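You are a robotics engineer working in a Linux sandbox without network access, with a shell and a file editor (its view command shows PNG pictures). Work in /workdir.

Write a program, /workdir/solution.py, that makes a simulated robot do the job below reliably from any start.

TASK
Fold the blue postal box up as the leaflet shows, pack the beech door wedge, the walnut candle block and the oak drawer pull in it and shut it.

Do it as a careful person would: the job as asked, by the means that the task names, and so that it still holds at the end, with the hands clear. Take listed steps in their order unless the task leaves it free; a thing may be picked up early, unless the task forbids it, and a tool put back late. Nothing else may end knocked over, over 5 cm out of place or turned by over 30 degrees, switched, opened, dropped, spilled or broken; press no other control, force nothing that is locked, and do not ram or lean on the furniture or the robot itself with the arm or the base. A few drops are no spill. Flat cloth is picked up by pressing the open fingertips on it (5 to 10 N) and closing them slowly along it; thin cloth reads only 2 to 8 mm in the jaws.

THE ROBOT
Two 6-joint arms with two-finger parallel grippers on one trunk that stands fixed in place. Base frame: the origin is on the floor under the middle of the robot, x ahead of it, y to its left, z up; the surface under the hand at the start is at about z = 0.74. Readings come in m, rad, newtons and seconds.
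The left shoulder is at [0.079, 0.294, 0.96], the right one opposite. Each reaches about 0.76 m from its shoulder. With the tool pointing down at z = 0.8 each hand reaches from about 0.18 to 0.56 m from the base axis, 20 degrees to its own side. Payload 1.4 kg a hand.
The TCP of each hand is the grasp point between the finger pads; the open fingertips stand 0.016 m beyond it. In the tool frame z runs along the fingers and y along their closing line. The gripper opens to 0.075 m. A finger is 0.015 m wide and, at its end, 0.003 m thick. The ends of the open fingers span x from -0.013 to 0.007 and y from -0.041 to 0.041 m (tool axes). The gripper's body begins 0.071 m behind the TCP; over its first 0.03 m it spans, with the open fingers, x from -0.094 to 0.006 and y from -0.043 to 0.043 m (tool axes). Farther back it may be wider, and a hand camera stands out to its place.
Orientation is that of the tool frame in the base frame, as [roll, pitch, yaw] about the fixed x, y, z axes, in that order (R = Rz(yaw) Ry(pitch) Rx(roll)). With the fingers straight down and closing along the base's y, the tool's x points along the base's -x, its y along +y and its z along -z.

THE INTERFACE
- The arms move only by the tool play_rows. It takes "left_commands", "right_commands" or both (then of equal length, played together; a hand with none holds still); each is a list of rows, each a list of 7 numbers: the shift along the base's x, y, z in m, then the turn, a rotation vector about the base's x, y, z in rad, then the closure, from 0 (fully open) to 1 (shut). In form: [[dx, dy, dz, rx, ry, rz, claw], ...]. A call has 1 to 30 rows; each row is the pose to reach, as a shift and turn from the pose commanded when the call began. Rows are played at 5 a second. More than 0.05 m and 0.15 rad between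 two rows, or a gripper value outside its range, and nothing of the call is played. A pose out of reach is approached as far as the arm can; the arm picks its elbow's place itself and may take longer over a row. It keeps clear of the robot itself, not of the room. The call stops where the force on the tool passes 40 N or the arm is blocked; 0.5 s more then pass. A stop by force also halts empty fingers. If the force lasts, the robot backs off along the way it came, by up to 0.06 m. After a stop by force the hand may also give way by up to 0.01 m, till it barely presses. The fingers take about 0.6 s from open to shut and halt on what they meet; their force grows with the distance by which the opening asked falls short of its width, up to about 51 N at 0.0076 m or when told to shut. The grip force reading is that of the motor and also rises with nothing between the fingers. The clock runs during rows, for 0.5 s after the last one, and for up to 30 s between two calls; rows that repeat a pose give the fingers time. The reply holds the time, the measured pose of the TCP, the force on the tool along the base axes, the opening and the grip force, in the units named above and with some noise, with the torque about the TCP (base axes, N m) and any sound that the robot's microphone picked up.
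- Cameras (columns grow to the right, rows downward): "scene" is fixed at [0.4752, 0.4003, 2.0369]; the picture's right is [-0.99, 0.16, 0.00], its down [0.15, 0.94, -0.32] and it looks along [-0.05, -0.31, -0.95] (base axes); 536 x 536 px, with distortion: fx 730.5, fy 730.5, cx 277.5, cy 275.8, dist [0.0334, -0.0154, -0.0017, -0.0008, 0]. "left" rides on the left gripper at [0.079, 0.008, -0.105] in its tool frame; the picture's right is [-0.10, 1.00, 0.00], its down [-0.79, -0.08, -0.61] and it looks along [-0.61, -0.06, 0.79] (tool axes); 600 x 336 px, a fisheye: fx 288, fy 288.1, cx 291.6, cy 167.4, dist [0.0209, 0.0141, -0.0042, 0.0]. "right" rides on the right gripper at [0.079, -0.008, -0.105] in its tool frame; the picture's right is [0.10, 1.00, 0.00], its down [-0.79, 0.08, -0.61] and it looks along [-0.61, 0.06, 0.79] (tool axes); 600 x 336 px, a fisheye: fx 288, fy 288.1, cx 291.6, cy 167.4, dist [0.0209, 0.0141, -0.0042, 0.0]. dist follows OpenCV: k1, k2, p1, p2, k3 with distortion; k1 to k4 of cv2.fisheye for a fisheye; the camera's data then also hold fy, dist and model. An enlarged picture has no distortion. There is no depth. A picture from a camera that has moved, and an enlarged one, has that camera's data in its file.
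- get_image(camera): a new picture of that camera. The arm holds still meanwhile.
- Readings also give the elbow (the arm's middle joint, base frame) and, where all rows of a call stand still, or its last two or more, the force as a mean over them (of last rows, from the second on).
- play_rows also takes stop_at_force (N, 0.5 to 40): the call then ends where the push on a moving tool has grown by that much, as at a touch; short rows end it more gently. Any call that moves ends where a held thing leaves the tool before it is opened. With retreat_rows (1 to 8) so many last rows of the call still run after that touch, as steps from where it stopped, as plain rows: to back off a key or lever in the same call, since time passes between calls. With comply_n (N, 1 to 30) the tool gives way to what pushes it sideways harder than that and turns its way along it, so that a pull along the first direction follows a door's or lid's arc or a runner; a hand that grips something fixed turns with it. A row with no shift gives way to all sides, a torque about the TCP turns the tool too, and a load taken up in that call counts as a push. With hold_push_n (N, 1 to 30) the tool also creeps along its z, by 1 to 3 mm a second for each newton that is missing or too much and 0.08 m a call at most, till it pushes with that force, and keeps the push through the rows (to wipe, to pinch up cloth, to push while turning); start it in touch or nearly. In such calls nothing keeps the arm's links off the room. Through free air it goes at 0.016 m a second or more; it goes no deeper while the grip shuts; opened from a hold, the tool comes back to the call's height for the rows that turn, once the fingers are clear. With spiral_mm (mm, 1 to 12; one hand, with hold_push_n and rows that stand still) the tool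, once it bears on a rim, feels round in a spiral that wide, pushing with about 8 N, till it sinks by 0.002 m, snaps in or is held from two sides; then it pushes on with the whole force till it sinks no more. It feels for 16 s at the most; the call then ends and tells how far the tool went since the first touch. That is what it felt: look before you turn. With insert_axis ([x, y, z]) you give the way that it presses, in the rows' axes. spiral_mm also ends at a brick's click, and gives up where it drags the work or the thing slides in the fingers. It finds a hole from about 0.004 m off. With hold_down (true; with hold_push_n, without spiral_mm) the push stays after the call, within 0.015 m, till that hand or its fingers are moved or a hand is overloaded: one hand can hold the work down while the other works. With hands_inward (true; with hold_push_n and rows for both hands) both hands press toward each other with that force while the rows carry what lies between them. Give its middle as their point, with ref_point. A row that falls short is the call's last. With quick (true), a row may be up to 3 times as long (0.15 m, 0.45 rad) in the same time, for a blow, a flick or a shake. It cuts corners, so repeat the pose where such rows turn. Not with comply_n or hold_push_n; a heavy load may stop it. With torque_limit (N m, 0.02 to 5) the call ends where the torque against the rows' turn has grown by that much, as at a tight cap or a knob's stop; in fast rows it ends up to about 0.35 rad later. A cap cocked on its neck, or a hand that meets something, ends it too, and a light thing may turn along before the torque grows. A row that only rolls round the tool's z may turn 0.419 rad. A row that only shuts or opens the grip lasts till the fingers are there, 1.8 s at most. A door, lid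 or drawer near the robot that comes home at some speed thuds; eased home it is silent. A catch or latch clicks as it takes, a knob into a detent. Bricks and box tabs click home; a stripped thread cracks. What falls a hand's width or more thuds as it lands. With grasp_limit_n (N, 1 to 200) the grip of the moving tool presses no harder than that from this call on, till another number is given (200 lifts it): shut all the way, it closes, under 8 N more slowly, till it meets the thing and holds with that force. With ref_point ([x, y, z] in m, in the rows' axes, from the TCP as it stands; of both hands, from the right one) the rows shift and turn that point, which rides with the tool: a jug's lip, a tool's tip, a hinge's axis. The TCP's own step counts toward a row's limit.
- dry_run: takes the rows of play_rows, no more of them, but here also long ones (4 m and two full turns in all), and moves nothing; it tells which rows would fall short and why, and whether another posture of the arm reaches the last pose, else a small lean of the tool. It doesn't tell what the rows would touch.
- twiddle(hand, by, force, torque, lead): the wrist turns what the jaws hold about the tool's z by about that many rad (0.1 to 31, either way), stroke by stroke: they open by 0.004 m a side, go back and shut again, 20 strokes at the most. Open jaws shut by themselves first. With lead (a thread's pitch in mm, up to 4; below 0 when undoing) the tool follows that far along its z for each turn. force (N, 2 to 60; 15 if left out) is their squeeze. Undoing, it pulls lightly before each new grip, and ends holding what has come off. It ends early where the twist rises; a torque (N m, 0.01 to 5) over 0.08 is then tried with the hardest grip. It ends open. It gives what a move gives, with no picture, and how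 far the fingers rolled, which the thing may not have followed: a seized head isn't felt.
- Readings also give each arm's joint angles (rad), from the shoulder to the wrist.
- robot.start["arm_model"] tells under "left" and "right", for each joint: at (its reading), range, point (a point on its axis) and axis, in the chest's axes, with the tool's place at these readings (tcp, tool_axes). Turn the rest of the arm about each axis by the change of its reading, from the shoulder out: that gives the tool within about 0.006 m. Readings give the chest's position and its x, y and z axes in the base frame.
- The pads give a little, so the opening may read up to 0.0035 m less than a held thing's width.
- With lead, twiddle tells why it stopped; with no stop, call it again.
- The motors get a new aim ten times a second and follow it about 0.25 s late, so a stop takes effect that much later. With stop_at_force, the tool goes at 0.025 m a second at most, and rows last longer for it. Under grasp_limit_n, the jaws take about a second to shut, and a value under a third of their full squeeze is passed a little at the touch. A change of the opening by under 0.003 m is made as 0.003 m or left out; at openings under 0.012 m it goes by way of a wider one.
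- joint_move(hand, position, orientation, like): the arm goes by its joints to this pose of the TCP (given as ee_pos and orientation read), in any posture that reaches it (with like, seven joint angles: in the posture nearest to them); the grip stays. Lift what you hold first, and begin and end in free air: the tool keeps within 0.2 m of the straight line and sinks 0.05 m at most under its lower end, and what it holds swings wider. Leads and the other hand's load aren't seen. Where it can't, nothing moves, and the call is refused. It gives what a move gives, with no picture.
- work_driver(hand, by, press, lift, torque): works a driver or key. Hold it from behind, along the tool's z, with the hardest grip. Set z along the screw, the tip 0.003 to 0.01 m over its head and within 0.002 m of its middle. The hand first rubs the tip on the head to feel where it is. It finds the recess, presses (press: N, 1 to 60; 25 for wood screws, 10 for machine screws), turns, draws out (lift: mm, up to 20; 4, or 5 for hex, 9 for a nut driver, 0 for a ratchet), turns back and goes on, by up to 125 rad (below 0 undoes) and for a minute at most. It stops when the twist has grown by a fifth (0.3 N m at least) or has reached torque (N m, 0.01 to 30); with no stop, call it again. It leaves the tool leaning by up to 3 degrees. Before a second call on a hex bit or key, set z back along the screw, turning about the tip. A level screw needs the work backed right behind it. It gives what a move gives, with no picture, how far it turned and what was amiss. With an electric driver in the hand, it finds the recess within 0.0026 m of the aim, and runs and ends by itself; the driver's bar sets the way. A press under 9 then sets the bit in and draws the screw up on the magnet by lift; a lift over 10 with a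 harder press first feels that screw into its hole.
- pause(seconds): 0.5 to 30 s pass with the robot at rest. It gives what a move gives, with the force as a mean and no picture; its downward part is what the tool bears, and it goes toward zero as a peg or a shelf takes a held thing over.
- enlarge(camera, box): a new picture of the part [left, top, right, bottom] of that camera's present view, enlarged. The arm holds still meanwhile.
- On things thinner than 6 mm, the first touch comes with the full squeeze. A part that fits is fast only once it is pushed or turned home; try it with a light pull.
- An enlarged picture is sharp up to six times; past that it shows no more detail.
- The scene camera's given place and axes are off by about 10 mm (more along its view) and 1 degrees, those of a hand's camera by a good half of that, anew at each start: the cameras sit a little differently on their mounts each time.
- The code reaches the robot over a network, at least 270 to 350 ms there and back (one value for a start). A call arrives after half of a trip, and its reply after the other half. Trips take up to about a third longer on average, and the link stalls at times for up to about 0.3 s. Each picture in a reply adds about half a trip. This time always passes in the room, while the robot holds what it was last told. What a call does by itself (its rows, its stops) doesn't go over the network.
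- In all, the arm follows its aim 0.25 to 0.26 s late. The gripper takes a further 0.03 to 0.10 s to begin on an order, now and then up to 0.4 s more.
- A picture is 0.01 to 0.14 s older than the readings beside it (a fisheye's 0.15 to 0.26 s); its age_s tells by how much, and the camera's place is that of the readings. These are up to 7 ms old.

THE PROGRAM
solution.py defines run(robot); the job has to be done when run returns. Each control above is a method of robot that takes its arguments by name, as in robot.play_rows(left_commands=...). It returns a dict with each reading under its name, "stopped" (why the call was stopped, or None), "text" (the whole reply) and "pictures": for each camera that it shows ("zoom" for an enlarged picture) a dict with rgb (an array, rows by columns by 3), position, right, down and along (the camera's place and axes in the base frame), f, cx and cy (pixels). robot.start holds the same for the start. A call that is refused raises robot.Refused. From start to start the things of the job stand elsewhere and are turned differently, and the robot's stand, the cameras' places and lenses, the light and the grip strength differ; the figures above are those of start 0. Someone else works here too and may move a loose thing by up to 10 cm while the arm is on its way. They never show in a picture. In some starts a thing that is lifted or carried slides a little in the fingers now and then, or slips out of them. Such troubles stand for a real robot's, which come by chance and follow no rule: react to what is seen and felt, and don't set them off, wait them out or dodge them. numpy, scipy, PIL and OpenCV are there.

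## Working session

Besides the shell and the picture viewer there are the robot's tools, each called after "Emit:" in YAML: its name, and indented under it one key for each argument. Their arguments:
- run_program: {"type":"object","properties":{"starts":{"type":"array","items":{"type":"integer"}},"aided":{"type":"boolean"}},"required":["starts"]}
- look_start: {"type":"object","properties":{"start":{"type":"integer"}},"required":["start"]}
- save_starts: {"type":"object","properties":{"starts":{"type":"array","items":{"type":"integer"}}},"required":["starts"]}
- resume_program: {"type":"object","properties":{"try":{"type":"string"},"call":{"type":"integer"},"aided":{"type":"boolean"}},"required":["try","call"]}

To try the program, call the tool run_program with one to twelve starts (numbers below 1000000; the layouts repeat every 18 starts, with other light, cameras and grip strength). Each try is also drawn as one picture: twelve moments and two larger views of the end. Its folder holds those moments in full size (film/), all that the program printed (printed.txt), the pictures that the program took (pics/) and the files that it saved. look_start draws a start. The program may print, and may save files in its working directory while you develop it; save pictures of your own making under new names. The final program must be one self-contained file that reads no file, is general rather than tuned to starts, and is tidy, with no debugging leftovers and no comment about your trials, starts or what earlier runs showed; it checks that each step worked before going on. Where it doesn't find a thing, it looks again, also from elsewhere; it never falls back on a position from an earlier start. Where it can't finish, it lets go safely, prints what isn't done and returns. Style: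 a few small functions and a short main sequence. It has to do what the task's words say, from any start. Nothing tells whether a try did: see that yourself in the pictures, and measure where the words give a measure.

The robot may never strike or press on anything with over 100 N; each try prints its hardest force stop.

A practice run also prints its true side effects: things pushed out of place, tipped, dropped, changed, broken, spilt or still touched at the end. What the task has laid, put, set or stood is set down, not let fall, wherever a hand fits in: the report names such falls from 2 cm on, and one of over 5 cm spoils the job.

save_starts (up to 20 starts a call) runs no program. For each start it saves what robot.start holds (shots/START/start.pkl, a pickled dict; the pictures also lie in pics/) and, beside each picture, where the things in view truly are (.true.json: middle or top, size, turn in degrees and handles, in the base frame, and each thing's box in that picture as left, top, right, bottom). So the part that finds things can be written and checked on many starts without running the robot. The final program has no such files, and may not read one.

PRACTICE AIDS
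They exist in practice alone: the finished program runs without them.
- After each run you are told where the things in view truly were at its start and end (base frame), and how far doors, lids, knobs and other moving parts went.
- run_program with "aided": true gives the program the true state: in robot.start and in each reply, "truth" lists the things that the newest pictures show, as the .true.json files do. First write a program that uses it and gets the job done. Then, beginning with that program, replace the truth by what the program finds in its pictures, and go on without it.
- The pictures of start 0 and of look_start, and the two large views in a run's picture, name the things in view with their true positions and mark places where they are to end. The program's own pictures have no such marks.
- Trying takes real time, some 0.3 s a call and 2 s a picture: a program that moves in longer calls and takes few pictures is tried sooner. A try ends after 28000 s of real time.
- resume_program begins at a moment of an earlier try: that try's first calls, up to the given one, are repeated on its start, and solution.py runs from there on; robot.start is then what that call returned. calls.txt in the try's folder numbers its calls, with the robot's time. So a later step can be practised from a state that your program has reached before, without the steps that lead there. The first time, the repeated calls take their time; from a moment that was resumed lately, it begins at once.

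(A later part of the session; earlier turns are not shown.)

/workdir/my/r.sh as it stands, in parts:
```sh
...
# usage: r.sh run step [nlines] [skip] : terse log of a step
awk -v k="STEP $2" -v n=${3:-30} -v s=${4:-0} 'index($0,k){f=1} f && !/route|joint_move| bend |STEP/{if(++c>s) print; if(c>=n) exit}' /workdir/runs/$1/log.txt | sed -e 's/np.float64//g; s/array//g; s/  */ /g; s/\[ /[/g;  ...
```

```bash
cd /workdir; for s in 79 74; do echo "== $s"; grep -v "route\|joint_move" runs/085_start$s/log.txt | cut -c1-170 | head -34; done; cat src/j_setup.py
```

```text
== 79
[0 0s] STEP 0 finding the things
[1 0s] leaflet [ 0.675 -0.32  -1.562] 1.566
[3 5s] leaflet [ 0.676 -0.319 -1.553] 1.571
[5 5s] PRINT the blank or the leaflet isn't to be seen
[7 11s] leaflet [ 0.675 -0.32  -1.553] 1.572
[9 13s] leaflet [ 0.676 -0.319 -1.553] 1.569
[11 13s] PRINT the blank or the leaflet isn't to be seen
[13 19s] leaflet [ 0.675 -0.32  -1.562] 1.568
[15 22s] leaflet [ 0.676 -0.319 -1.562] 1.575
[17 22s] PRINT the blank or the leaflet isn't to be seen
[19 27s] leaflet [ 0.676 -0.319 -1.553] 1.559
[21 30s] leaflet [ 0.673 -0.323 -1.562] 1.568
[23 30s] PRINT the blank or the leaflet isn't to be seen
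[25 35s] leaflet [ 0.675 -0.32  -1.571] 1.563
[27 37s] leaflet [ 0.675 -0.32  -1.58 ] 1.567
[29 37s] PRINT the blank or the leaflet isn't to be seen
[31 43s] leaflet [ 0.673 -0.323 -1.562] 1.578
[33 45s] leaflet [ 0.675 -0.32  -1.553] 1.565
[35 45s] PRINT the blank or the leaflet isn't to be seen
[37 51s] leaflet [ 0.676 -0.319 -1.571] 1.572
[39 53s] leaflet [ 0.675 -0.32  -1.58 ] 1.573
[41 53s] PRINT the blank or the leaflet isn't to be seen
[43 59s] leaflet [ 0.676 -0.319 -1.553] 1.564
[45 61s] leaflet [ 0.676 -0.319 -1.553] 1.569
[47 61s] PRINT the blank or the leaflet isn't to be seen
[49 67s] leaflet [ 0.673 -0.323 -1.562] 1.572
[51 69s] leaflet [ 0.673 -0.323 -1.562] 1.561
[53 69s] PRINT the blank or the leaflet isn't to be seen
[55 75s] leaflet [ 0.675 -0.32  -1.553] 1.562
[57 78s] leaflet [ 0.676 -0.319 -1.553] 1.570
[59 78s] PRINT the blank or the leaflet isn't to be seen
[61 83s] leaflet [ 0.675 -0.319 -1.58 ] 1.572
[63 86s] leaflet [ 0.675 -0.32  -1.553] 1.563
[65 86s] PRINT the blank or the leaflet isn't to be seen
== 74
[0 0s] STEP 0 finding the things
[1 0s] leaflet [ 0.726 -0.212 -2.295] 1.525
[3 4s] leaflet [ 0.726 -0.212 -2.295] 1.528
[5 4s] item beech [0.02 0.01 0.01]
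[5 4s] item walnut [0.03 0.02 0.01]
[5 4s] item oak [ 0. -0. -0.]
[6 4s] PRINT the scene camera doesn't find the blank
[8 10s] leaflet [ 0.726 -0.212 -2.295] 1.525
[10 13s] leaflet [ 0.726 -0.212 -2.295] 1.524
[12 13s] item beech [0.01 0.02 0.01]
[12 13s] item walnut [0.02 0.03 0.01]
[12 13s] item oak [ 0.  0. -0.]
[13 13s] PRINT the scene camera doesn't find the blank
[15 20s] leaflet [ 0.726 -0.212 -2.295] 1.526
[17 22s] leaflet [ 0.726 -0.212 -2.295] 1.524
[19 22s] item beech [0.02 0.01 0.01]
[19 22s] item walnut [0.02 0.03 0.01]
[19 22s] item oak [ 0.  0. -0.]
[20 22s] PRINT the scene camera doesn't find the blank
[22 29s] leaflet [ 0.726 -0.212 -2.295] 1.526
[24 31s] leaflet [ 0.726 -0.212 -2.295] 1.528
[26 31s] item beech [0.02 0.01 0.01]
[26 31s] item walnut [0.03 0.03 0.01]
[26 31s] item oak [ 0.  0. -0.]
[27 31s] PRINT the scene camera doesn't find the blank
[29 38s] leaflet [ 0.726 -0.212 -2.295] 1.528
[31 41s] leaflet [ 0.726 -0.212 -2.295] 1.526
[33 41s] item beech [0.02 0.01 0.01]
[33 41s] item walnut [0.03 0.03 0.01]
[33 41s] item oak [ 0.  0. -0.]
[34 41s] PRINT the scene camera doesn't find the blank
[36 47s] leaflet [ 0.726 -0.212 -2.295] 1.527
[38 50s] leaflet [ 0.726 -0.212 -2.295] 1.527
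[40 50s] item beech [0.02 0.01 0.01]


# ---------------------------------------------------------------- finding everything

def closer(bench, view, points):
    """The scene camera's view enlarged round some points; a hand's view as it is."""
    return view if view.picture.get("model") == "fisheye" else bench.scene_view(points)


def spot(bench, name, view):
    """Looks for an item on the table, and closely at what seems to be it."""
    T = spot_item(view, name, [item_block(*item) for item in bench.items.items()] + bench.contents())
    if T is None:
        return False
    close = past_walls(closer(bench, view, apply(T, 2 * item_corners(name))), bench.box, T[:3, 3])
    T, (match,) = fit_item([close], name, place_of(T), [0.018, 0.018, np.pi])
    log("spot", name, place_of(T), match)
    if match > 0.35:
        bench.items[name] = T
    return match > 0.35


def spot_again(bench, name):
    """Looks for an item round about where it was thought to be."""
    T = bench.items.pop(name)
    if not spot(bench, name, bench.scene_view()) or np.linalg.norm((bench.items[name] - T)[:3, 3]) > 0.13:
        bench.items[name] = T


def review(bench):
    """Looks whether the items on the table still lie where they did."""
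    bench.stand_by()
    for name in list(bench.items):
        if not refit(bench, name):
            spot_again(bench, name)


def survey(bench):
    """Finds the blank, the leaflet and the items, with the arms out of the way."""
    view = bench.scene_view()
    bench.leaflet = find_leaflet(view) or bench.leaflet
    blank = find_box([view], Box(np.eye(4))) or find_box([bench.hand_view(arm) for arm in bench.hands.arms], Box(np.eye(4)))
    if blank is None or not bench.leaflet:
        raise Failed("the blank or the leaflet isn't to be seen")
    bench.box, bench.items = blank, {}
    for name in SIZES:
        spot(bench, name, view)
    feet = apply(bench.leaflet[0][0] @ inv(LEAFLET_FACE), [[x, y, 0] for x in (-0.21, 0.21) for y in (0, 0.15)])
    known = np.vstack([apply(blank.T, 0.8 * blank.corners()), feet, *(apply(T, item_corners(name)) for name, T in bench.items.items())])
    bench.table = find_table(view, known)


def viewpoints(bench, arm):
    """Joint angles from which a hand's camera sees much of the blank, each as unlike those before as can be."""
    middle = (HOME + bench.box.T[:2, 3]) / 2
    places = np.r_[middle, TABLE + 0.11] + bench.rng.uniform(-1, 1, (2500, 3)) * [0.12, 0.2, 0.035]
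    T = pose(leaning(*(bench.rng.uniform(0, 1, (2500, 3)) * [2 * np.pi, 2 * np.pi, 0.75]).T), places)
    q, middles, radii, room = elbow_room(arm, T, JAW, 0 * Z, bench.things(), [])
    other = bench.hands.other(arm)
    room = np.minimum(room, ball_gap((middles[0], radii), arm_balls(other, standby(other), JAW)) - 0.08)
    rim = apply(inv(T @ arm.mount) @ bench.box.T, EDGES[EDGES[:, 6] > 0, :3][::4])
    x, y = np.moveaxis(project(bench.hands.robot.start["pictures"][arm.side], np.eye(4), rim), -1, 0)
    seen = (np.abs(x - 300) < 270) & (y > 20) & (y < np.where(np.abs(x - 300) < 150, 150, 310)) & (rim[..., 2] > 0)
    sight = (seen / np.linalg.norm(rim, axis=-1).clip(0.25)).sum(1) * (room > 0.012)
    q = q[np.argsort(-sight)[:max((sight > 0.5 * sight.max()).sum(), 20)]]
    picked = [0]
    for _ in range(9):
        picked.append((np.abs(q[:, None] - q[picked]) * [2, 2, 2, 1, 1.5, 0.7]).sum(-1).min(1).argmax())
    return sorted(q[picked], key=lambda angles: angles[5])


def tour(bench, arm):
    """Pictures of the blank by a hand's camera, each with the joints' angles and the ways they came."""
    other, shots = bench.hands.other(arm), []
    for q in viewpoints(bench, arm):
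        bench.travel({arm: q} if shots else {arm: q, other: standby(other)}, {arm: JAW})
        shots.append((bench.hands.picture(arm.side), arm.q, arm.way))
    return shots


def sightings(arm, shots, blank):
    """Where an arm's camera stood for each shot that shows the blank, and where the fingertips are in its pictures."""
    sights = []
    for picture, q, way in shots:
        if sight := sight_blank(View(picture, arm.camera(q, way), (0.02, 0.08)), blank):
            sights.append((q, way, inv(blank.T) @ sight[0], sight[1]))
    if len(sights) < 6:
        raise Failed("a hand's camera doesn't find the blank")
    return sights, shots[0][0], fingertip_pixels(arm, [shot[0] for shot in shots])


def blank_in_scene(bench):
    """The blank's pose by the scene camera alone."""
    view = bench.scene_view(apply(bench.box.T, bench.box.corners()), (0.01, 0.02))
    sight = sight_blank(view, bench.box)
    if sight is None:
        raise Failed("the scene camera doesn't find the blank")
    return view.T @ inv(sight[0]) @ bench.box.T


def calibrate(bench):
    """Measures the errors of the arms and the cameras on views of the flat blank."""
    bench.leaflet = find_leaflet(bench.scene_view())
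    bench.stand_by()
    survey(bench)
    before = blank_in_scene(bench)
    tours = {arm: tour(bench, arm) for arm in bench.hands.arms}
    bench.stand_by()
    after = blank_in_scene(bench)
    blank = bench.box.T
    for _ in range(3):
        blank, errors, misfit = fit_arms({arm: sightings(arm, tours[arm], Box(blank)) for arm in tours}, place_of(blank))
        bench.hands.left.error, bench.hands.right.error = errors
    if misfit > 0.8 or np.abs(place_of(inv(before) @ after)).max() > 0.005:
        raise Failed("the views of the blank don't agree")
    bench.scene, bench.margin = blank @ inv(after) @ bench.scene, 0
    survey(bench)
    bench.box = Box(blank)
    bench.look()
```

```bash
cd /workdir; for s in 80 81 85 87 83 88 58 72 77 84; do echo "== $s"; grep "STEP\|PRINT\|FAILED\|Error\|CHECKPOINT 10" runs/085_start$s/log.txt | sed -e 's/STEP \([0-9]*\).*/S\1/; s/PRINT //; s/CHECKPOINT 10 call [0-9]* \(real [0-9]*\).*/\1/' | cut -c1-60 | tr '\n' ' ' | cut -c1-1100; echo; done
```

```text
== 80
[0 0s] S0 [55 104s] S1 [127 316s] S2 [206 524s] S3 [263 668s] S4 [307 758s] S5 [392 961s] S6 [426 1037s] S7 [445 1073s] S8 [480 1138s] S9 [499 1170s] S10 [532 1236s] the lid doesn't stay shut [581 1339s] the lid doesn't stay shut [619 1416s] the lid doesn't stay shut [657 1493s] the lid doesn't stay shut [695 1570s] the lid doesn't stay shut [733 1648s] the lid doesn't stay shut [771 1726s] the lid doesn't stay shut [809 1803s] the lid doesn't stay shut [847 1879s] the lid doesn't stay shut [885 1955s] the lid doesn't stay shut [923 2031s] the lid doesn't stay shut [961 2108s] the lid doesn't stay shut [961 2108s] FAILED shutting the lid 

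== 81
[0 0s] S0 [54 95s] S1 [150 353s] S2 [227 574s] S3 [269 673s] S4 [320 768s] the inner wall's tabs don't click home [379 880s] the inner wall's tabs don't click home [453 1021s] the inner wall's tabs don't click home [512 1132s] the inner wall's tabs don't click home [571 1242s] the inner wall's tabs don't click home [631 1355s] the inner wall's tabs don't click home [689 1464s] the inner wall's tabs don't click home [748 1574s] the inner wall's tabs don't click home [748 1574s] FAILED rolling the inner wall in 

== 85
[0 0s] S0 [54 102s] S1 [117 289s] S2 [216 514s] S3 [253 618s] S4 [295 698s] the inner wall's tabs don't click home [344 797s] the inner wall's tabs don't click home [379 867s] the inner wall's tabs don't click home [415 946s] the inner wall's tabs don't click home [451 1024s] the inner wall's tabs don't click home [488 1103s] the inner wall's tabs don't click home [525 1184s] the inner wall's tabs don't click home [561 1261s] the inner wall's tabs don't click home [599 1343s] the inner wall's tabs don't click home [636 1420s] the inner wall's tabs don't click home [672 1499s] the inner wall's tabs don't click home [708 1577s] the inner wall's tabs don't click home [708 1577s] FAILED rolling the inner wall in 

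== 87
[0 0s] S0 [55 98s] S1 [127 311s] S2 [208 520s] S3 [231 566s] S4 [277 663s] S5 [400 965s] S6 [433 1041s] S7 [482 1125s] the box isn't to be seen [485 1128s] the box isn't to be seen [488 1131s] the box isn't to be seen [491 1134s] the box isn't to be seen [494 1137s] the box isn't to be seen [497 1140s] the box isn't to be seen [500 1144s] the box isn't to be seen [503 1146s] the box isn't to be seen [506 1150s] the box isn't to be seen [509 1153s] the box isn't to be seen [512 1156s] the box isn't to be seen [515 1159s] the box isn't to be seen [518 1162s] the box isn't to be seen [521 1165s] the box isn't to be seen [521 1165s] FAILED packing the drawer pull 

== 83
[0 0s] S0 [55 92s] S1 [117 274s] S2 [195 475s] S3 [237 581s] S4 [280 660s] S5 [378 892s] S6 [411 964s] S7 [463 1085s] S8 [526 1212s] S9 [557 1276s] S10 [590 1340s] real 1833 

== 88
[0 0s] S0 [55 94s] S1 [143 341s] S2 [223 539s] S3 [251 594s] S4 [297 680s] S5 [355 806s] a panel doesn't come up [446 1029s] S6 [479 1103s] S7 [497 1133s] S8 [516 1164s] S9 [547 1232s] S10 [579 1292s] real 1812 

== 58
[0 0s] S0 [55 92s] S1 [141 324s] S2 [242 606s] S3 [284 697s] S4 [330 779s] S5 [451 1049s] S6 [484 1122s] S7 [502 1150s] S8 [520 1178s] S9 [538 1207s] S10 [582 1289s] real 1755 

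== 72
[0 0s] S0 [55 97s] S1 [141 341s] S2 [216 562s] S3 [262 652s] S4 [325 765s] S5 [435 1021s] S6 [454 1068s] S7 [472 1097s] S8 [491 1125s] S9 [510 1159s] S10 [542 1219s] real 1693 

== 77
[0 0s] S0 [54 93s] S1 [129 299s] S2 [220 529s] S3 [248 583s] S4 [292 671s] S5 [411 939s] S6 [445 1011s] S7 [463 1041s] S8 [482 1072s] S9 [501 1104s] S10 [545 1187s] real 1653 

== 84
[0 0s] S0 [55 90s] S1 [136 305s] S2 [201 461s] S3 [237 540s] S4 [287 629s] S5 [391 874s] S6 [424 945s] S7 [442 972s] S8 [487 1058s] S9 [548 1193s] S10 [580 1250s] real 1720 
```

```bash
cd /workdir && ls && wc -l src/*.py && cat b.sh && cat src/c_cam.py
```

```text
b.sh
build.sh
my
pics
runs
shots
solution.py
src
src_old
src_old2
start0
   105 src/a_base.py
   149 src/b_arm.py
    61 src/c_cam.py
   112 src/d_box.py
   159 src/dev.py
   321 src/e_see.py
   162 src/f_move.py
    62 src/g_shape.py
   176 src/h_plan.py
   234 src/i_bench.py
   119 src/j_setup.py
   453 src/k_fold.py
   271 src/l_pack.py
   215 src/m_lid.py
    41 src/n_main.py
  2640 total
#!/bin/bash
# usage: b.sh 'python statement(s) for main(robot)' [extra file]
cd /workdir; cat src/[a-z]_*.py src/dev.py $2 > solution.py; printf 'def main(robot):\n    %s\n' "$1" >> solution.py
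python3 -c "
import runpy; runpy.run_path('solution.py')" && python3 -m pyflakes solution.py 2>/dev/null | grep -v "redefinition\|imported but" | head


# ---------------------------------------------------------------- cameras

def camera_pose(picture):
    axes = np.array([picture["right"], picture["down"], picture["along"]]).T
    return pose(Rotation.from_matrix(axes).as_matrix(), picture["position"])


def project(picture, T, points):
    """Pixels of points for the picture's camera standing at T."""
    p = (points - T[:3, 3]) @ T[:3, :3]
    k, model = picture.get("dist"), picture.get("model")
    x, y = p[..., 0] / np.maximum(p[..., 2], 1e-3), p[..., 1] / np.maximum(p[..., 2], 1e-3)
    if model == "fisheye":
        r = np.hypot(p[..., 0], p[..., 1]) + 1e-12
        t = np.minimum(np.arctan2(r, p[..., 2]), 1.6)
        s = t * np.polyval([k[3], k[2], k[1], k[0], 1], t * t) / r
        x, y = p[..., 0] * s, p[..., 1] * s
    elif k is not None:
        r2 = np.minimum(x * x + y * y, 1.0)
        s = np.polyval([k[4], k[1], k[0], 1], r2)
        x, y = (x * s + 2 * k[2] * x * y + k[3] * (r2 + 2 * x * x),
                y * s + k[2] * (r2 + 2 * y * y) + 2 * k[3] * x * y)
    return np.stack([picture["f"] * x + picture["cx"], picture.get("fy", picture["f"]) * y + picture["cy"]], -1)


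def sample(image, pixels):
    return map_coordinates(image, [pixels[..., 1], pixels[..., 0]], order=1, cval=np.nan)


def ramp(values, low, high):
    return np.clip((values - low) / (high - low), 0, 1)


def blurred(image, by):
    return cv2.GaussianBlur(image, (0, 0), by)


class View:
    """A picture's colours, the true pose of its camera, and the doubt of that pose (m, rad)."""

    def __init__(self, picture, T, doubt=(0.002, 0.005)):
        self.picture, self.T, self.doubt = picture, T, doubt
        r, g, b = self.colours = cv2.split(blurred(picture["rgb"].astype(np.float32), 0.7))
        self.blue, self.hue = b - r, (b - r) / (b + r + 30)
        self.card = ramp(self.hue, 0.13, 0.22) - ramp(self.hue, -0.03, -0.1)      # 1 on blue, -1 on wood, 0 on grey
        self.bare = cv2.erode(np.float32(self.card < -0.5), np.ones((19, 19)))    # wood, far from anything else
        self.yellow, self.brown = (g - b) / (g + b + 200), 100 * (r - g) / (g + 30) ** 2

    def read(self, image, points):
        return sample(image, project(self.picture, self.T, points))

    def grain(self, points):
        """The size of a pixel at some points."""
        return np.linalg.norm(points - self.T[:3, 3], axis=-1) / self.picture["f"]

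    def across(self, points, along, outward):
        """The way out over edges, square to them and to the line of sight."""
        across = unit(np.cross(points - self.T[:3, 3], along))
        return across * np.sign((across * outward).sum(-1, keepdims=True))
```

```bash
cd /workdir && cat src/e_see.py
```

```text
# ---------------------------------------------------------------- finding things on the table

TABLE_MIDDLE, TABLE_SPAN = np.array([0.52, 0, 0]), np.array([0.42, 0.66, np.pi])


def grid(span, step):
    return np.stack(np.meshgrid(*[d * np.arange(-round(s / d), round(s / d) + 1) for s, d in zip(span, step)]), -1).reshape(-1, 3)


def search(score, places, step, rounds=4, keep=6):
    """The place (x, y, yaw) with the best score, sought on ever finer grids round the best of some places."""
    for k in range(1, rounds + 2):
        scores = np.concatenate([score(flat_pose(*part.T)) for part in np.array_split(places, len(places) // 4000 + 1)])
        best = places[np.argsort(-scores)[:keep]]
        places = np.unique((best[:, None] + grid(np.ones(3), np.ones(3)) * step / 2 ** k).reshape(-1, 3).round(5), axis=0)
    return flat_pose(*best[0]), scores.max()


def place_of(T):
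    return np.r_[T[:2, 3], azimuth(T[:3, 0])]


def find_box(views, box, middle=TABLE_MIDDLE, span=TABLE_SPAN):
    """Where a box folded like this one covers the most blue and the least wood."""
    flat = np.stack(np.meshgrid(np.arange(-0.13, 0.14, 0.026), np.arange(-0.18, 0.33, 0.025), 0), -1).reshape(-1, 3)
    points = np.vstack([apply(inv(box.T) @ T, flat[(flat[:, :2] @ sides[:, :2].T < sides[:, 2]).all(1)])
                        for T, sides in zip(box.frames(), BOUNDS)])

    def score(T):
        return sum(np.nansum(view.read(view.card, apply(T, points)), -1) for view in views) / len(points)
    step = np.array([0.03, 0.03, rad(12)])
    T, share = search(score, middle + grid(span, step), step)
    return Box(T, box.angles) if share > 0.2 else None


LEAFLET_FACE = pose(about(0, -rad(30)))
DRAWINGS = np.array([[x, 0, z] for z in (0.14, 0.225) for x in (-0.152, -0.051, 0.051, 0.152)] + [[-0.101, 0, 0.05], [0.101, 0, 0.05]])


def find_leaflet(view):
    """The block that the leaflet's stand fills, if it is found by the bluish drawings on its face."""
    drawings = apply(LEAFLET_FACE, DRAWINGS)
    paper = apply(LEAFLET_FACE, DRAWINGS[:, None] + [[-0.04, 0, 0.038], [0.04, 0, 0.038], [-0.048, 0, -0.035], [0.048, 0, -0.035]])
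    hue = blurred(view.hue, 0.008 / view.grain(flat_pose(*TABLE_MIDDLE)[:3, 3]))

    def score(T):
        around = view.read(hue, apply(T, paper.reshape(-1, 3))).reshape(len(T), -1, 4)
        stands_out = view.read(hue, apply(T, drawings)) - np.sort(around, -1)[..., 2]
        return np.nansum(stands_out.clip(-0.05, [0.12] * 8 + [0.4] * 2), -1)
    step = np.array([0.025, 0.025, rad(8)])
    places = TABLE_MIDDLE + grid(TABLE_SPAN + [0.06, 0.1, 0], step) + 0.15 * X
    facing = ((view.T[:3, 3] - flat_pose(*places.T)[:, :3, 3]) * (flat_pose(*places.T) @ LEAFLET_FACE)[:, :3, 1]).sum(1) < 0
    T, match = search(score, places[facing], step, keep=20)
    log("leaflet", place_of(T), match)
    return [(T @ LEAFLET_FACE, np.array([-0.215, 0, 0]), np.array([0.215, 0.17, 0.305]))] if match > 0.5 else []


SIZES = {"beech": (0.1, 0.032, 0.028), "walnut": (0.054, 0.054, 0.028), "oak": (0.1, 0.022, 0.028)}
CUBE = np.array([[x, y, z] for x in (-0.5, 0.5) for y in (-0.5, 0.5) for z in (0, 1)])
CUBE_EDGES = np.array([(a, a + d) for a in range(8) for d in (1, 2, 4) if not a & d])


def item_corners(name):
    corners = CUBE * SIZES[name]
    if name == "beech":
        corners[[5, 7], 2] = 0.005
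    if name == "oak":
        corners[::2, 2] = 0.013
    return corners


def item_match(view, name, T):
    """How well an item's outline at poses T parts its colour from the ground: 1 at the best."""
    corners = apply(T, item_corners(name))
    a, b = corners[:, CUBE_EDGES[:, 0]], corners[:, CUBE_EDGES[:, 1]]
    across = np.cross(a - view.T[:3, 3], b - view.T[:3, 3])
    sides = across @ np.swapaxes(corners - view.T[:3, 3], 1, 2)
    outward = (sides.max(-1) < 1e-9) * 1.0 - (sides.min(-1) > -1e-9)
    length = np.linalg.norm(across, axis=-1) * np.abs(outward)
    order = np.argsort(-length)[:, :7, None]
    a, b, across = (np.take_along_axis(v, order, 1)[:, :, None] for v in (a, b, unit(across) * outward[..., None]))
    points = a + (b - a) * np.linspace(0.12, 0.88, 5)[:, None]
    across = across * np.maximum(1.3 * view.grain(points), 0.0015)[..., None]
    image = view.brown if name == "walnut" else view.yellow
    inner, outer = view.read(image, points - across), view.read(image, points + across).clip(0)
    step = np.tanh(4 * (inner - outer) / (np.abs(inner) + outer + 0.03))
    length = np.take_along_axis(length, order[..., 0], 1)
    return (np.nan_to_num(step).mean(-1) * length).sum(-1) / (np.where(np.isnan(step), 0.3, 1).mean(-1) * length).sum(-1)


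def past_walls(view, box, point):
    """The view, with the colours of wood left out where it shows the grey robot, or panels of the box that stand before a point."""
    grey = cv2.morphologyEx(np.uint8(np.abs(view.hue) < 0.07), cv2.MORPH_OPEN, np.ones((5, 5)))
    hidden = cv2.dilate(grey, np.ones((3, 3)))
    for k, T in enumerate(box.frames()):
        if np.prod(apply(inv(T), [point + 0.014 * Z, view.T[:3, 3]])[:, 2]) < 0:
            cv2.fillConvexPoly(hidden, np.int32(hull(project(view.picture, view.T, apply(T, EDGES[OWNERS == k, :3])))), 1)
    view.yellow[hidden > 0] = view.brown[hidden > 0] = np.nan
    return view


def fit_item(views, name, middle, span, taken=(), trust=0):
    """The pose within a span of some place, and off the blocks taken, at which an item matches the views best, and its match in each.

    A pose far from that place must match better by trust."""
    def score(T):
        moved = np.linalg.norm(apply(T, item_corners(name)) - apply(flat_pose(*middle), item_corners(name)), axis=-1).mean(-1)
        return sum(item_match(view, name, T) for view in views) - trust * np.tanh(moved / 0.012) ** 2
    step = np.array([0.006, 0.006, rad(12)])
    places = middle + grid(np.minimum(span, [1, 1, np.pi / {"beech": 1, "oak": 2, "walnut": 4}[name]]), step)
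    T, _ = search(score, places[gaps((flat_pose(*places.T)[:, :3, 3], 0), taken) > 0.008], step, 3, 20)
    return T, [item_match(view, name, T[None])[0] for view in views]


def like_wood(name, lighter, redder, yellower):
    """How like an item's wood a colour is that differs so much from the bench round it, in logarithms."""
    if name == "walnut":
        return ramp(lighter, -0.25, -0.5) * ramp(redder, 0, 0.08)
    if name == "oak":
        return ramp(lighter, -0.9, -0.5) * ramp(yellower, 0.2, 0.35)
    return ramp(lighter, 0.08, 0.25) * ramp(yellower - 0.4 * redder, 0, 0.06) * ramp(yellower + 0.5 * redder, 0.42, 0.3)


def from_above(view, height):
    """Points of a level plane over the table, their lightness, redness and yellowness, and which have the bench's colour."""
    x, y = np.meshgrid(*[np.arange(m - s, m + s, 0.004) for m, s in zip(TABLE_MIDDLE[:2], TABLE_SPAN + 0.06)])
    top = np.stack([x, y, TABLE + height + 0 * x], -1)
    r, g, b = (np.log(np.nan_to_num(view.read(colour, top)) + 2) for colour in view.colours)
    bench = (np.abs(r - g - 0.18) < 0.12) & (np.abs(g - b - 0.21) < 0.13) & (np.abs(r - 2 * g + b + 0.02) < 0.1)
    return top, np.stack([g, r - g, g - b], -1), np.float32(bench & (g > np.median(np.r_[g[bench], 5]) - 0.45))


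def hull(points):
    return cv2.convexHull(np.float32(points[:, :2]))[:, 0].astype(float)


def inside(polygon, points):
    """How far points lie inside a convex polygon."""
    inward = unit(np.roll(polygon, -1, 0) - polygon)[:, ::-1] * [-1, 1]
    return (points[..., :2] @ inward.T - (polygon * inward).sum(1)).min(-1)


def find_table(view, known):
    """The outline of the table round some points that are known to be on it."""
    top, _, bench = from_above(view, 0)
    within = inside(hull(known), top)
    broad = (blurred(bench, 2.5) > 0.85) & (within > -0.13)
    labels = cv2.connectedComponents(np.uint8(broad | (within > 0)))[1]
    return cv2.approxPolyDP(np.float32(hull(top[labels == labels.flat[within.argmax()]])), 0.004, True)[:, 0].astype(float)


def spot_item(view, name, taken):
    """The pose of an item on the bench, off the blocks taken, or None."""
    top, tones, bench = from_above(view, 0.02)
    share = blurred(bench, 12)
    ground = blurred(tones * bench[..., None], 12) / (share[..., None] + 1e-6)
    alike = like_wood(name, *cv2.split(tones - ground)) * (tones[..., 1] + tones[..., 2] > 0.2)
    likely = (blurred(alike, 3) - 1.6 * blurred(alike, 14)) * ramp(share, 0.15, 0.45) * (gaps((top, 0), taken) > 0.012)
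    found = []
    for _ in range(3):
        spot, strength = top[np.unravel_index(likely.argmax(), likely.shape)], likely.max()
        likely[np.linalg.norm(top - spot, axis=-1) < 0.07] = 0
        T, (match,) = fit_item([view], name, spot * [1, 1, 0], [0.024, 0.024, np.pi])
        found.append((strength * match, T))
    log("item", name, np.round([f[0] for f in found], 2))
    score, T = max(found, key=lambda f: f[0])
    return T if score > 0.1 else None


# ---------------------------------------------------------------- following the box

def outline(view, box, names):
    """Points of these panels' edges where a view should show blue card end: their places, the way out, their panels."""
    frames = box.frames()
    eye = apply(inv(frames), view.T[None, :3, 3])[:, 0]
    face = CARD * (eye[:, 2] > CARD / 2)
    picked = np.isin(OWNERS, [NAMES.index(name) for name in names])
    edges, owners = EDGES[picked], OWNERS[picked]
    T = frames[owners]
    points = apply(T, np.c_[edges[:, :2], face[owners]][:, None])[:, 0]
    outward = (T[:, :3, :3] @ edges[:, 3:6, None])[..., 0]
    across = view.across(points, np.cross(T[:, :3, 2], outward), outward)
    grain, sight = view.grain(points), view.T[:3, 3] - points

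    def card_behind(aside):
        """How far behind each point the line of sight a little beside it first meets card."""
        rays = apply(inv(frames), points + aside * grain[:, None] * across) - eye[:, None]
        share = (face - eye[:, 2])[:, None] / (rays[..., 2] + 1e-12)
        met = (((eye[:, None] + share[..., None] * rays)[..., :2] @ np.swapaxes(BOUNDS[..., :2], 1, 2)) < BOUNDS[:, None, :, 2]).all(-1)
        return (np.where(met & (share > 0), share, np.inf).min(0) - 1) * np.linalg.norm(sight, axis=1)
    inner, outer = card_behind(-2.5), card_behind(2.5)
    strip = edges[:, 6] * CARD * (outward * unit(sight)).sum(1) / grain
    clear = (inner > -0.008) & np.isfinite(inner) & (np.isinf(outer) | (outer > 0.008) & (strip > 2))
    clear &= np.isfinite(view.read(view.hue, points))
    return points[clear], across[clear] * grain[clear, None], owners[clear]


def blue_ends(view, points, across, reach):
    """How many pixels beyond each point the blue ends; nan where it doesn't within reach."""
    steps = np.arange(-reach - 3, reach + 3.01, 0.5)
    pixels = project(view.picture, view.T, points[:, None] + across[:, None] * steps[:, None])
    blue, hue = sample(view.blue, pixels), sample(view.hue, pixels)
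    before, fall, after = (blue[:, k:k - 12] - blue[:, k + 4:k - 8] for k in (3, 4, 5))
    ends = (hue[:, 1:-11] > 0.14) & (np.minimum(hue[:, 9:-3], hue[:, 11:-1]) < -0.02) & (fall > 6) & (fall >= before) & (fall > after)
    offsets = np.where(ends, steps[6:-6] + 0.25 * (before - after) / np.minimum(before - 2 * fall + after, -1e-6), np.inf)
    nearest = offsets[np.arange(len(points)), np.abs(offsets).argmin(1)]
    return np.where(np.isfinite(nearest), nearest, np.nan)


def fit_box(views, box, spread, reaches, names=NAMES):
    """Moves the box (x, y, yaw), its creases and the cameras, each by about its spread, till edges and pictures agree.

    Gives the box, the views, the covariance of all these figures, and each edge point's panel and misfit."""
    spread = np.r_[spread, np.repeat([view.doubt for view in views], 3)]
    x, seen, now = np.zeros(len(spread)), [copy(view) for view in views], box
    for reach in reaches:
        creases = np.array([now.T @ now.crease(name) for name in NAMES[1:]])
        rows, offsets, panels = [], [], []
        for k, view in enumerate(seen):
            points, across, owners = outline(view, now, names)
            pull, cameras = across / (across ** 2).sum(1, keepdims=True), np.zeros((len(points), len(views), 6))
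            cameras[:, k] = -np.c_[pull, np.cross(points - view.T[:3, 3], pull)]
            folds = -(np.cross(points[:, None] - creases[:, :3, 3], pull[:, None]) * creases[:, :3, 1]).sum(-1) * MOVES[owners]
            rows.append(np.c_[pull[:, :2], np.cross(points - now.T[:3, 3], pull)[:, 2], folds, cameras.reshape(-1, 6 * len(views))])
            offsets.append(blue_ends(view, points, across, reach))
            panels.append(owners)
        rows, offsets = np.vstack(rows), np.concatenate(offsets)
        misfit = offsets
        for _ in range(5):
            weights = np.nan_to_num(1 / (1 + (4 * misfit / reach) ** 2)) / max(1, reach / 3) ** 2
            doubt = inv((rows.T * weights) @ rows + np.diag(spread ** -2.0))
            change = doubt @ ((rows.T * weights) @ np.nan_to_num(offsets) - x / spread ** 2)
            misfit = offsets - rows @ change
        x += change
        now = Box(flat_pose(*place_of(box.T) + x[:3]), {name: box.angles[name] + by for name, by in zip(NAMES[1:], x[3:])})
        for view, first, by in zip(seen, views, x[2 + len(NAMES):].reshape(-1, 6)):
            view.T = pose(turn(by[3:]) @ first.T[:3, :3], first.T[:3, 3] + by[:3])
    return now, seen, doubt, np.concatenate(panels), misfit


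def sight_blank(view, blank):
    """The true pose of a camera that sees the flat blank, and the root of its certainty; None if nothing fits."""
    rough = find_box([view], blank, place_of(blank.T), [0.06, 0.06, rad(12)])
    if rough is None:
        return None
    _, (seen,), doubt, _, misfit = fit_box([view], rough, np.full(2 + len(NAMES), 1e-6), (24, 16, 10, 6, 4, 3, 2))
    log("sight", len(misfit), (np.abs(misfit) < 1).sum(), np.nanmedian(np.abs(misfit)))
    if (np.abs(misfit) < 1).sum() < 50 or np.nanmedian(np.abs(misfit)) > 0.4:
        return None
    axes = np.kron(np.eye(2), seen.T[:3, :3])
    doubt = axes.T @ doubt[-6:, -6:] @ axes * 0.5 + np.diag(np.repeat([0.0005, 0.002], 3) ** 2)
    return blank.T @ inv(rough.T) @ seen.T, np.linalg.cholesky(inv(doubt)).T


def edge_match(views, box, names):
    """How many points of these panels' edges the views bear out, less some for those they speak against.

    Points that lie together in a picture share their vote."""
    total, picked = 0, np.isin(OWNERS, [NAMES.index(name) for name in names])
    edges = apply(box.frames()[OWNERS[picked]], EDGES[picked, None, :3])
    for view in views:
        total -= 0.5 * np.nansum(view.read(view.bare, edges))
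        points, across, _ = outline(view, box, names)
        inner, outer = (view.read(view.card, points + side * across) for side in (-4, 3))
        off, pixels = blue_ends(view, points, across, 3), project(view.picture, view.T, points)
        crowd = np.exp(-((pixels[:, None] - pixels) ** 2).sum(-1) / 30).sum(1)
        total += (np.where(np.isnan(off), -0.4 * ((inner < -0.5) | (outer > 0.5)), 1 - (off / 4) ** 2) / crowd).sum()
    return total


def track(views, box, guesses, locked):
    """The box as the views show it, and the share of its edges that fit; guesses tell at what other angles it may be."""
    unsure = {name for guess in guesses for name in guess}
    moving = {name for crease in unsure for name in family(crease)}
    loose = {name for name in NAMES if abs(box.angles[name]) > 0.08 and name not in locked} | unsure
    spread = np.r_[0.015, 0.015, 0.08, [rad(4 if name in loose else 0.7) for name in NAMES[1:]]]
    now, seen = fit_box(views, box.folded(locked), np.r_[spread[:3], spread[3:] / 3], (24, 14, 8, 5), set(NAMES) - moving)[:2]
    now = now.folded(max(guesses, default={}, key=lambda guess: edge_match(seen, now.folded(guess), moving)
                         - 2 * sum(abs(guess[name] - box.angles[name]) for name in guess)))
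    now, _, _, _, misfit = fit_box(views, now, spread, (8, 5, 3, 2))
    return now.folded({name: max(angle, 0) for name, angle in now.angles.items()}), (np.abs(misfit) < 1.5).sum() / (len(misfit) + 30)


# ---------------------------------------------------------------- measuring the arms

FINGER_ENDS = np.array([[0.0055, -0.039, -0.002], [0.0055, 0.039, -0.002]])


def fingertip_pixels(arm, pictures):
    """The open fingers' grey ends, which stay put while blue card and wood move behind them."""
    colour = np.percentile([np.abs(p["rgb"][..., 2] - p["rgb"][..., 0].astype(float)) for p in pictures], 70, axis=0)
    ends = []
    for x, y in project(pictures[0], arm.mount, FINGER_ENDS).astype(int):
        patch = cv2.resize(colour[y - 30:y + 40, x - 35:x + 35], None, fx=4, fy=4, interpolation=cv2.INTER_CUBIC)
        _, labels, stats, _ = cv2.connectedComponentsWithStats(np.uint8(patch < np.percentile(patch, 60) / 2))
        rows, columns = np.nonzero(labels == 1 + stats[1:, 4].argmax())
        top = rows < rows.min() + 6
        ends.append([x - 35 + (columns[top].mean() + 0.5) / 4 - 0.5, y - 30 + rows.min() / 4 - 0.5])
    return np.array(ends)


def fit_arms(tours, blank):
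    """The blank's pose and the arms' errors with which all their views of it agree, and the mean misfit."""
    def misfit(x):
        seen_from = inv(flat_pose(*x[:3]))
        out = [x[3:], (x[:3] - blank) / [0.04, 0.04, 0.05]]
        for (arm, (sights, picture, pixels)), error in zip(tours.items(), x[3:].reshape(-1, 6, 6) * ARM_SPREAD):
            q, way, seen, root = (np.array(column) for column in zip(*sights))
            mount = arm.mount @ small_pose(error[2])
            off = inv(seen) @ seen_from @ arm.tip(q, way, error) @ mount
            out.append((root @ np.c_[off[:, :3, 3], turn_of(off[:, :3, :3])][..., None]).ravel())
            out.append((project(picture, mount, FINGER_ENDS) - pixels).ravel() / 0.4)
        return np.concatenate(out)
    x, scale = np.r_[blank, np.zeros(36 * len(tours))], np.r_[0.01, 0.01, 0.02, np.ones(36 * len(tours))]
    for loss in ("soft_l1", "cauchy"):
        fit = least_squares(misfit, x, loss=loss, f_scale=2.5, max_nfev=20, x_scale=scale)
        x = fit.x
    log("fit", fit.cost, len(fit.fun), fit.x[:3], np.abs(fit.fun).max(), np.flatnonzero(np.abs(fit.fun) > 4))
    return flat_pose(*fit.x[:3]), fit.x[3:].reshape(-1, 6, 6) * ARM_SPREAD, fit.cost / len(fit.fun)
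```

```bash
cd /workdir && ls runs/085_start79/pics | head -5; ls runs/085_start74/pics | head -5; cat my/off.py; cat my/r.sh; cat src/j_setup.py
```

```text
000_left.json
000_left.png
000_right.json
000_right.png
000_scene.json
000_left.json
000_left.png
000_right.json
000_right.png
000_scene.json
"""offline: exec the sources, then a snippet"""
import os,sys,numpy as np
os.makedirs('/tmp/mock',exist_ok=True); os.chdir('/tmp/mock')
import glob
src=''.join(open(f).read() for f in sorted(glob.glob('/workdir/src/[a-z]_*.py')))+open('/workdir/src/dev.py').read()+open('/workdir/my/vv.py').read()+open('/workdir/my/mock.py').read()+open('/workdir/my/lk.py').read()
open('/tmp/mock/all.py','w').write(src)
G={'__name__':'<run_path>'}; exec(compile(src,'/tmp/mock/all.py','exec'),G)
G['print']=print; G['log']=lambda *a:print(*[('%.3f'%x if isinstance(x,float) else x) for x in a]); G['publish']()
exec(compile(open('/workdir/'+sys.argv[1]).read() if len(sys.argv)>1 else sys.stdin.read(),'snip','exec'),G)
#!/bin/bash
# usage: r.sh run step [nlines] [skip] : terse log of a step
awk -v k="STEP $2" -v n=${3:-30} -v s=${4:-0} 'index($0,k){f=1} f && !/route|joint_move| bend |STEP/{if(++c>s) print; if(c>=n) exit}' /workdir/runs/$1/log.txt | sed -e 's/np.float64//g; s/array//g; s/  */ /g; s/\[ /[/g; s/ [0-9]*s\]/]/; s/\.0, 0)/)/; s/flex \[[^]]*\] \[[^]]*\] //; s/the force on the tool passed its limit at/force/; s/(the readings.*//; s/share //; s/frontE/fE/g; s/backE/bE/g; s/ HOLD.*//' | cut -c1-${5:-120}


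# ---------------------------------------------------------------- finding everything

def closer(bench, view, points):
    """The scene camera's view enlarged round some points; a hand's view as it is."""
    return view if view.picture.get("model") == "fisheye" else bench.scene_view(points)


def spot(bench, name, view):
    """Looks for an item on the table, and closely at what seems to be it."""
    T = spot_item(view, name, [item_block(*item) for item in bench.items.items()] + bench.contents())
    if T is None:
        return False
    close = past_walls(closer(bench, view, apply(T, 2 * item_corners(name))), bench.box, T[:3, 3])
    T, (match,) = fit_item([close], name, place_of(T), [0.018, 0.018, np.pi])
    log("spot", name, place_of(T), match)
    if match > 0.35:
        bench.items[name] = T
    return match > 0.35


def spot_again(bench, name):
    """Looks for an item round about where it was thought to be."""
    T = bench.items.pop(name)
    if not spot(bench, name, bench.scene_view()) or np.linalg.norm((bench.items[name] - T)[:3, 3]) > 0.13:
        bench.items[name] = T


def review(bench):
    """Looks whether the items on the table still lie where they did."""
    bench.stand_by()
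    for name in list(bench.items):
        if not refit(bench, name):
            spot_again(bench, name)


def survey(bench):
    """Finds the blank, the leaflet and the items, with the arms out of the way."""
    view = bench.scene_view()
    bench.leaflet = find_leaflet(view) or bench.leaflet
    blank = find_box([view], Box(np.eye(4))) or find_box([bench.hand_view(arm) for arm in bench.hands.arms], Box(np.eye(4)))
    if blank is None or not bench.leaflet:
        raise Failed("the blank or the leaflet isn't to be seen")
    bench.box, bench.items = blank, {}
    for name in SIZES:
        spot(bench, name, view)
    feet = apply(bench.leaflet[0][0] @ inv(LEAFLET_FACE), [[x, y, 0] for x in (-0.21, 0.21) for y in (0, 0.15)])
    known = np.vstack([apply(blank.T, 0.8 * blank.corners()), feet, *(apply(T, item_corners(name)) for name, T in bench.items.items())])
    bench.table = find_table(view, known)


def viewpoints(bench, arm):
    """Joint angles from which a hand's camera sees much of the blank, each as unlike those before as can be."""
    middle = (HOME + bench.box.T[:2, 3]) / 2
    places = np.r_[middle, TABLE + 0.11] + bench.rng.uniform(-1, 1, (2500, 3)) * [0.12, 0.2, 0.035]
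    T = pose(leaning(*(bench.rng.uniform(0, 1, (2500, 3)) * [2 * np.pi, 2 * np.pi, 0.75]).T), places)
    q, middles, radii, room = elbow_room(arm, T, JAW, 0 * Z, bench.things(), [])
    other = bench.hands.other(arm)
    room = np.minimum(room, ball_gap((middles[0], radii), arm_balls(other, standby(other), JAW)) - 0.08)
    rim = apply(inv(T @ arm.mount) @ bench.box.T, EDGES[EDGES[:, 6] > 0, :3][::4])
    x, y = np.moveaxis(project(bench.hands.robot.start["pictures"][arm.side], np.eye(4), rim), -1, 0)
    seen = (np.abs(x - 300) < 270) & (y > 20) & (y < np.where(np.abs(x - 300) < 150, 150, 310)) & (rim[..., 2] > 0)
    sight = (seen / np.linalg.norm(rim, axis=-1).clip(0.25)).sum(1) * (room > 0.012)
    q = q[np.argsort(-sight)[:max((sight > 0.5 * sight.max()).sum(), 20)]]
    picked = [0]
    for _ in range(9):
        picked.append((np.abs(q[:, None] - q[picked]) * [2, 2, 2, 1, 1.5, 0.7]).sum(-1).min(1).argmax())
    return sorted(q[picked], key=lambda angles: angles[5])


def tour(bench, arm):
    """Pictures of the blank by a hand's camera, each with the joints' angles and the ways they came."""
    other, shots = bench.hands.other(arm), []
    for q in viewpoints(bench, arm):
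        bench.travel({arm: q} if shots else {arm: q, other: standby(other)}, {arm: JAW})
        shots.append((bench.hands.picture(arm.side), arm.q, arm.way))
    return shots


def sightings(arm, shots, blank):
    """Where an arm's camera stood for each shot that shows the blank, and where the fingertips are in its pictures."""
    sights = []
    for picture, q, way in shots:
        if sight := sight_blank(View(picture, arm.camera(q, way), (0.02, 0.08)), blank):
            sights.append((q, way, inv(blank.T) @ sight[0], sight[1]))
    if len(sights) < 6:
        raise Failed("a hand's camera doesn't find the blank")
    return sights, shots[0][0], fingertip_pixels(arm, [shot[0] for shot in shots])


def blank_in_scene(bench):
    """The blank's pose by the scene camera alone."""
    view = bench.scene_view(apply(bench.box.T, bench.box.corners()), (0.01, 0.02))
    sight = sight_blank(view, bench.box)
    if sight is None:
        raise Failed("the scene camera doesn't find the blank")
    return view.T @ inv(sight[0]) @ bench.box.T


def calibrate(bench):
    """Measures the errors of the arms and the cameras on views of the flat blank."""
    bench.leaflet = find_leaflet(bench.scene_view())
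    bench.stand_by()
    survey(bench)
    before = blank_in_scene(bench)
    tours = {arm: tour(bench, arm) for arm in bench.hands.arms}
    bench.stand_by()
    after = blank_in_scene(bench)
    blank = bench.box.T
    for _ in range(3):
        blank, errors, misfit = fit_arms({arm: sightings(arm, tours[arm], Box(blank)) for arm in tours}, place_of(blank))
        bench.hands.left.error, bench.hands.right.error = errors
    if misfit > 0.8 or np.abs(place_of(inv(before) @ after)).max() > 0.005:
        raise Failed("the views of the blank don't agree")
    bench.scene, bench.margin = blank @ inv(after) @ bench.scene, 0
    survey(bench)
    bench.box = Box(blank)
    bench.look()
```

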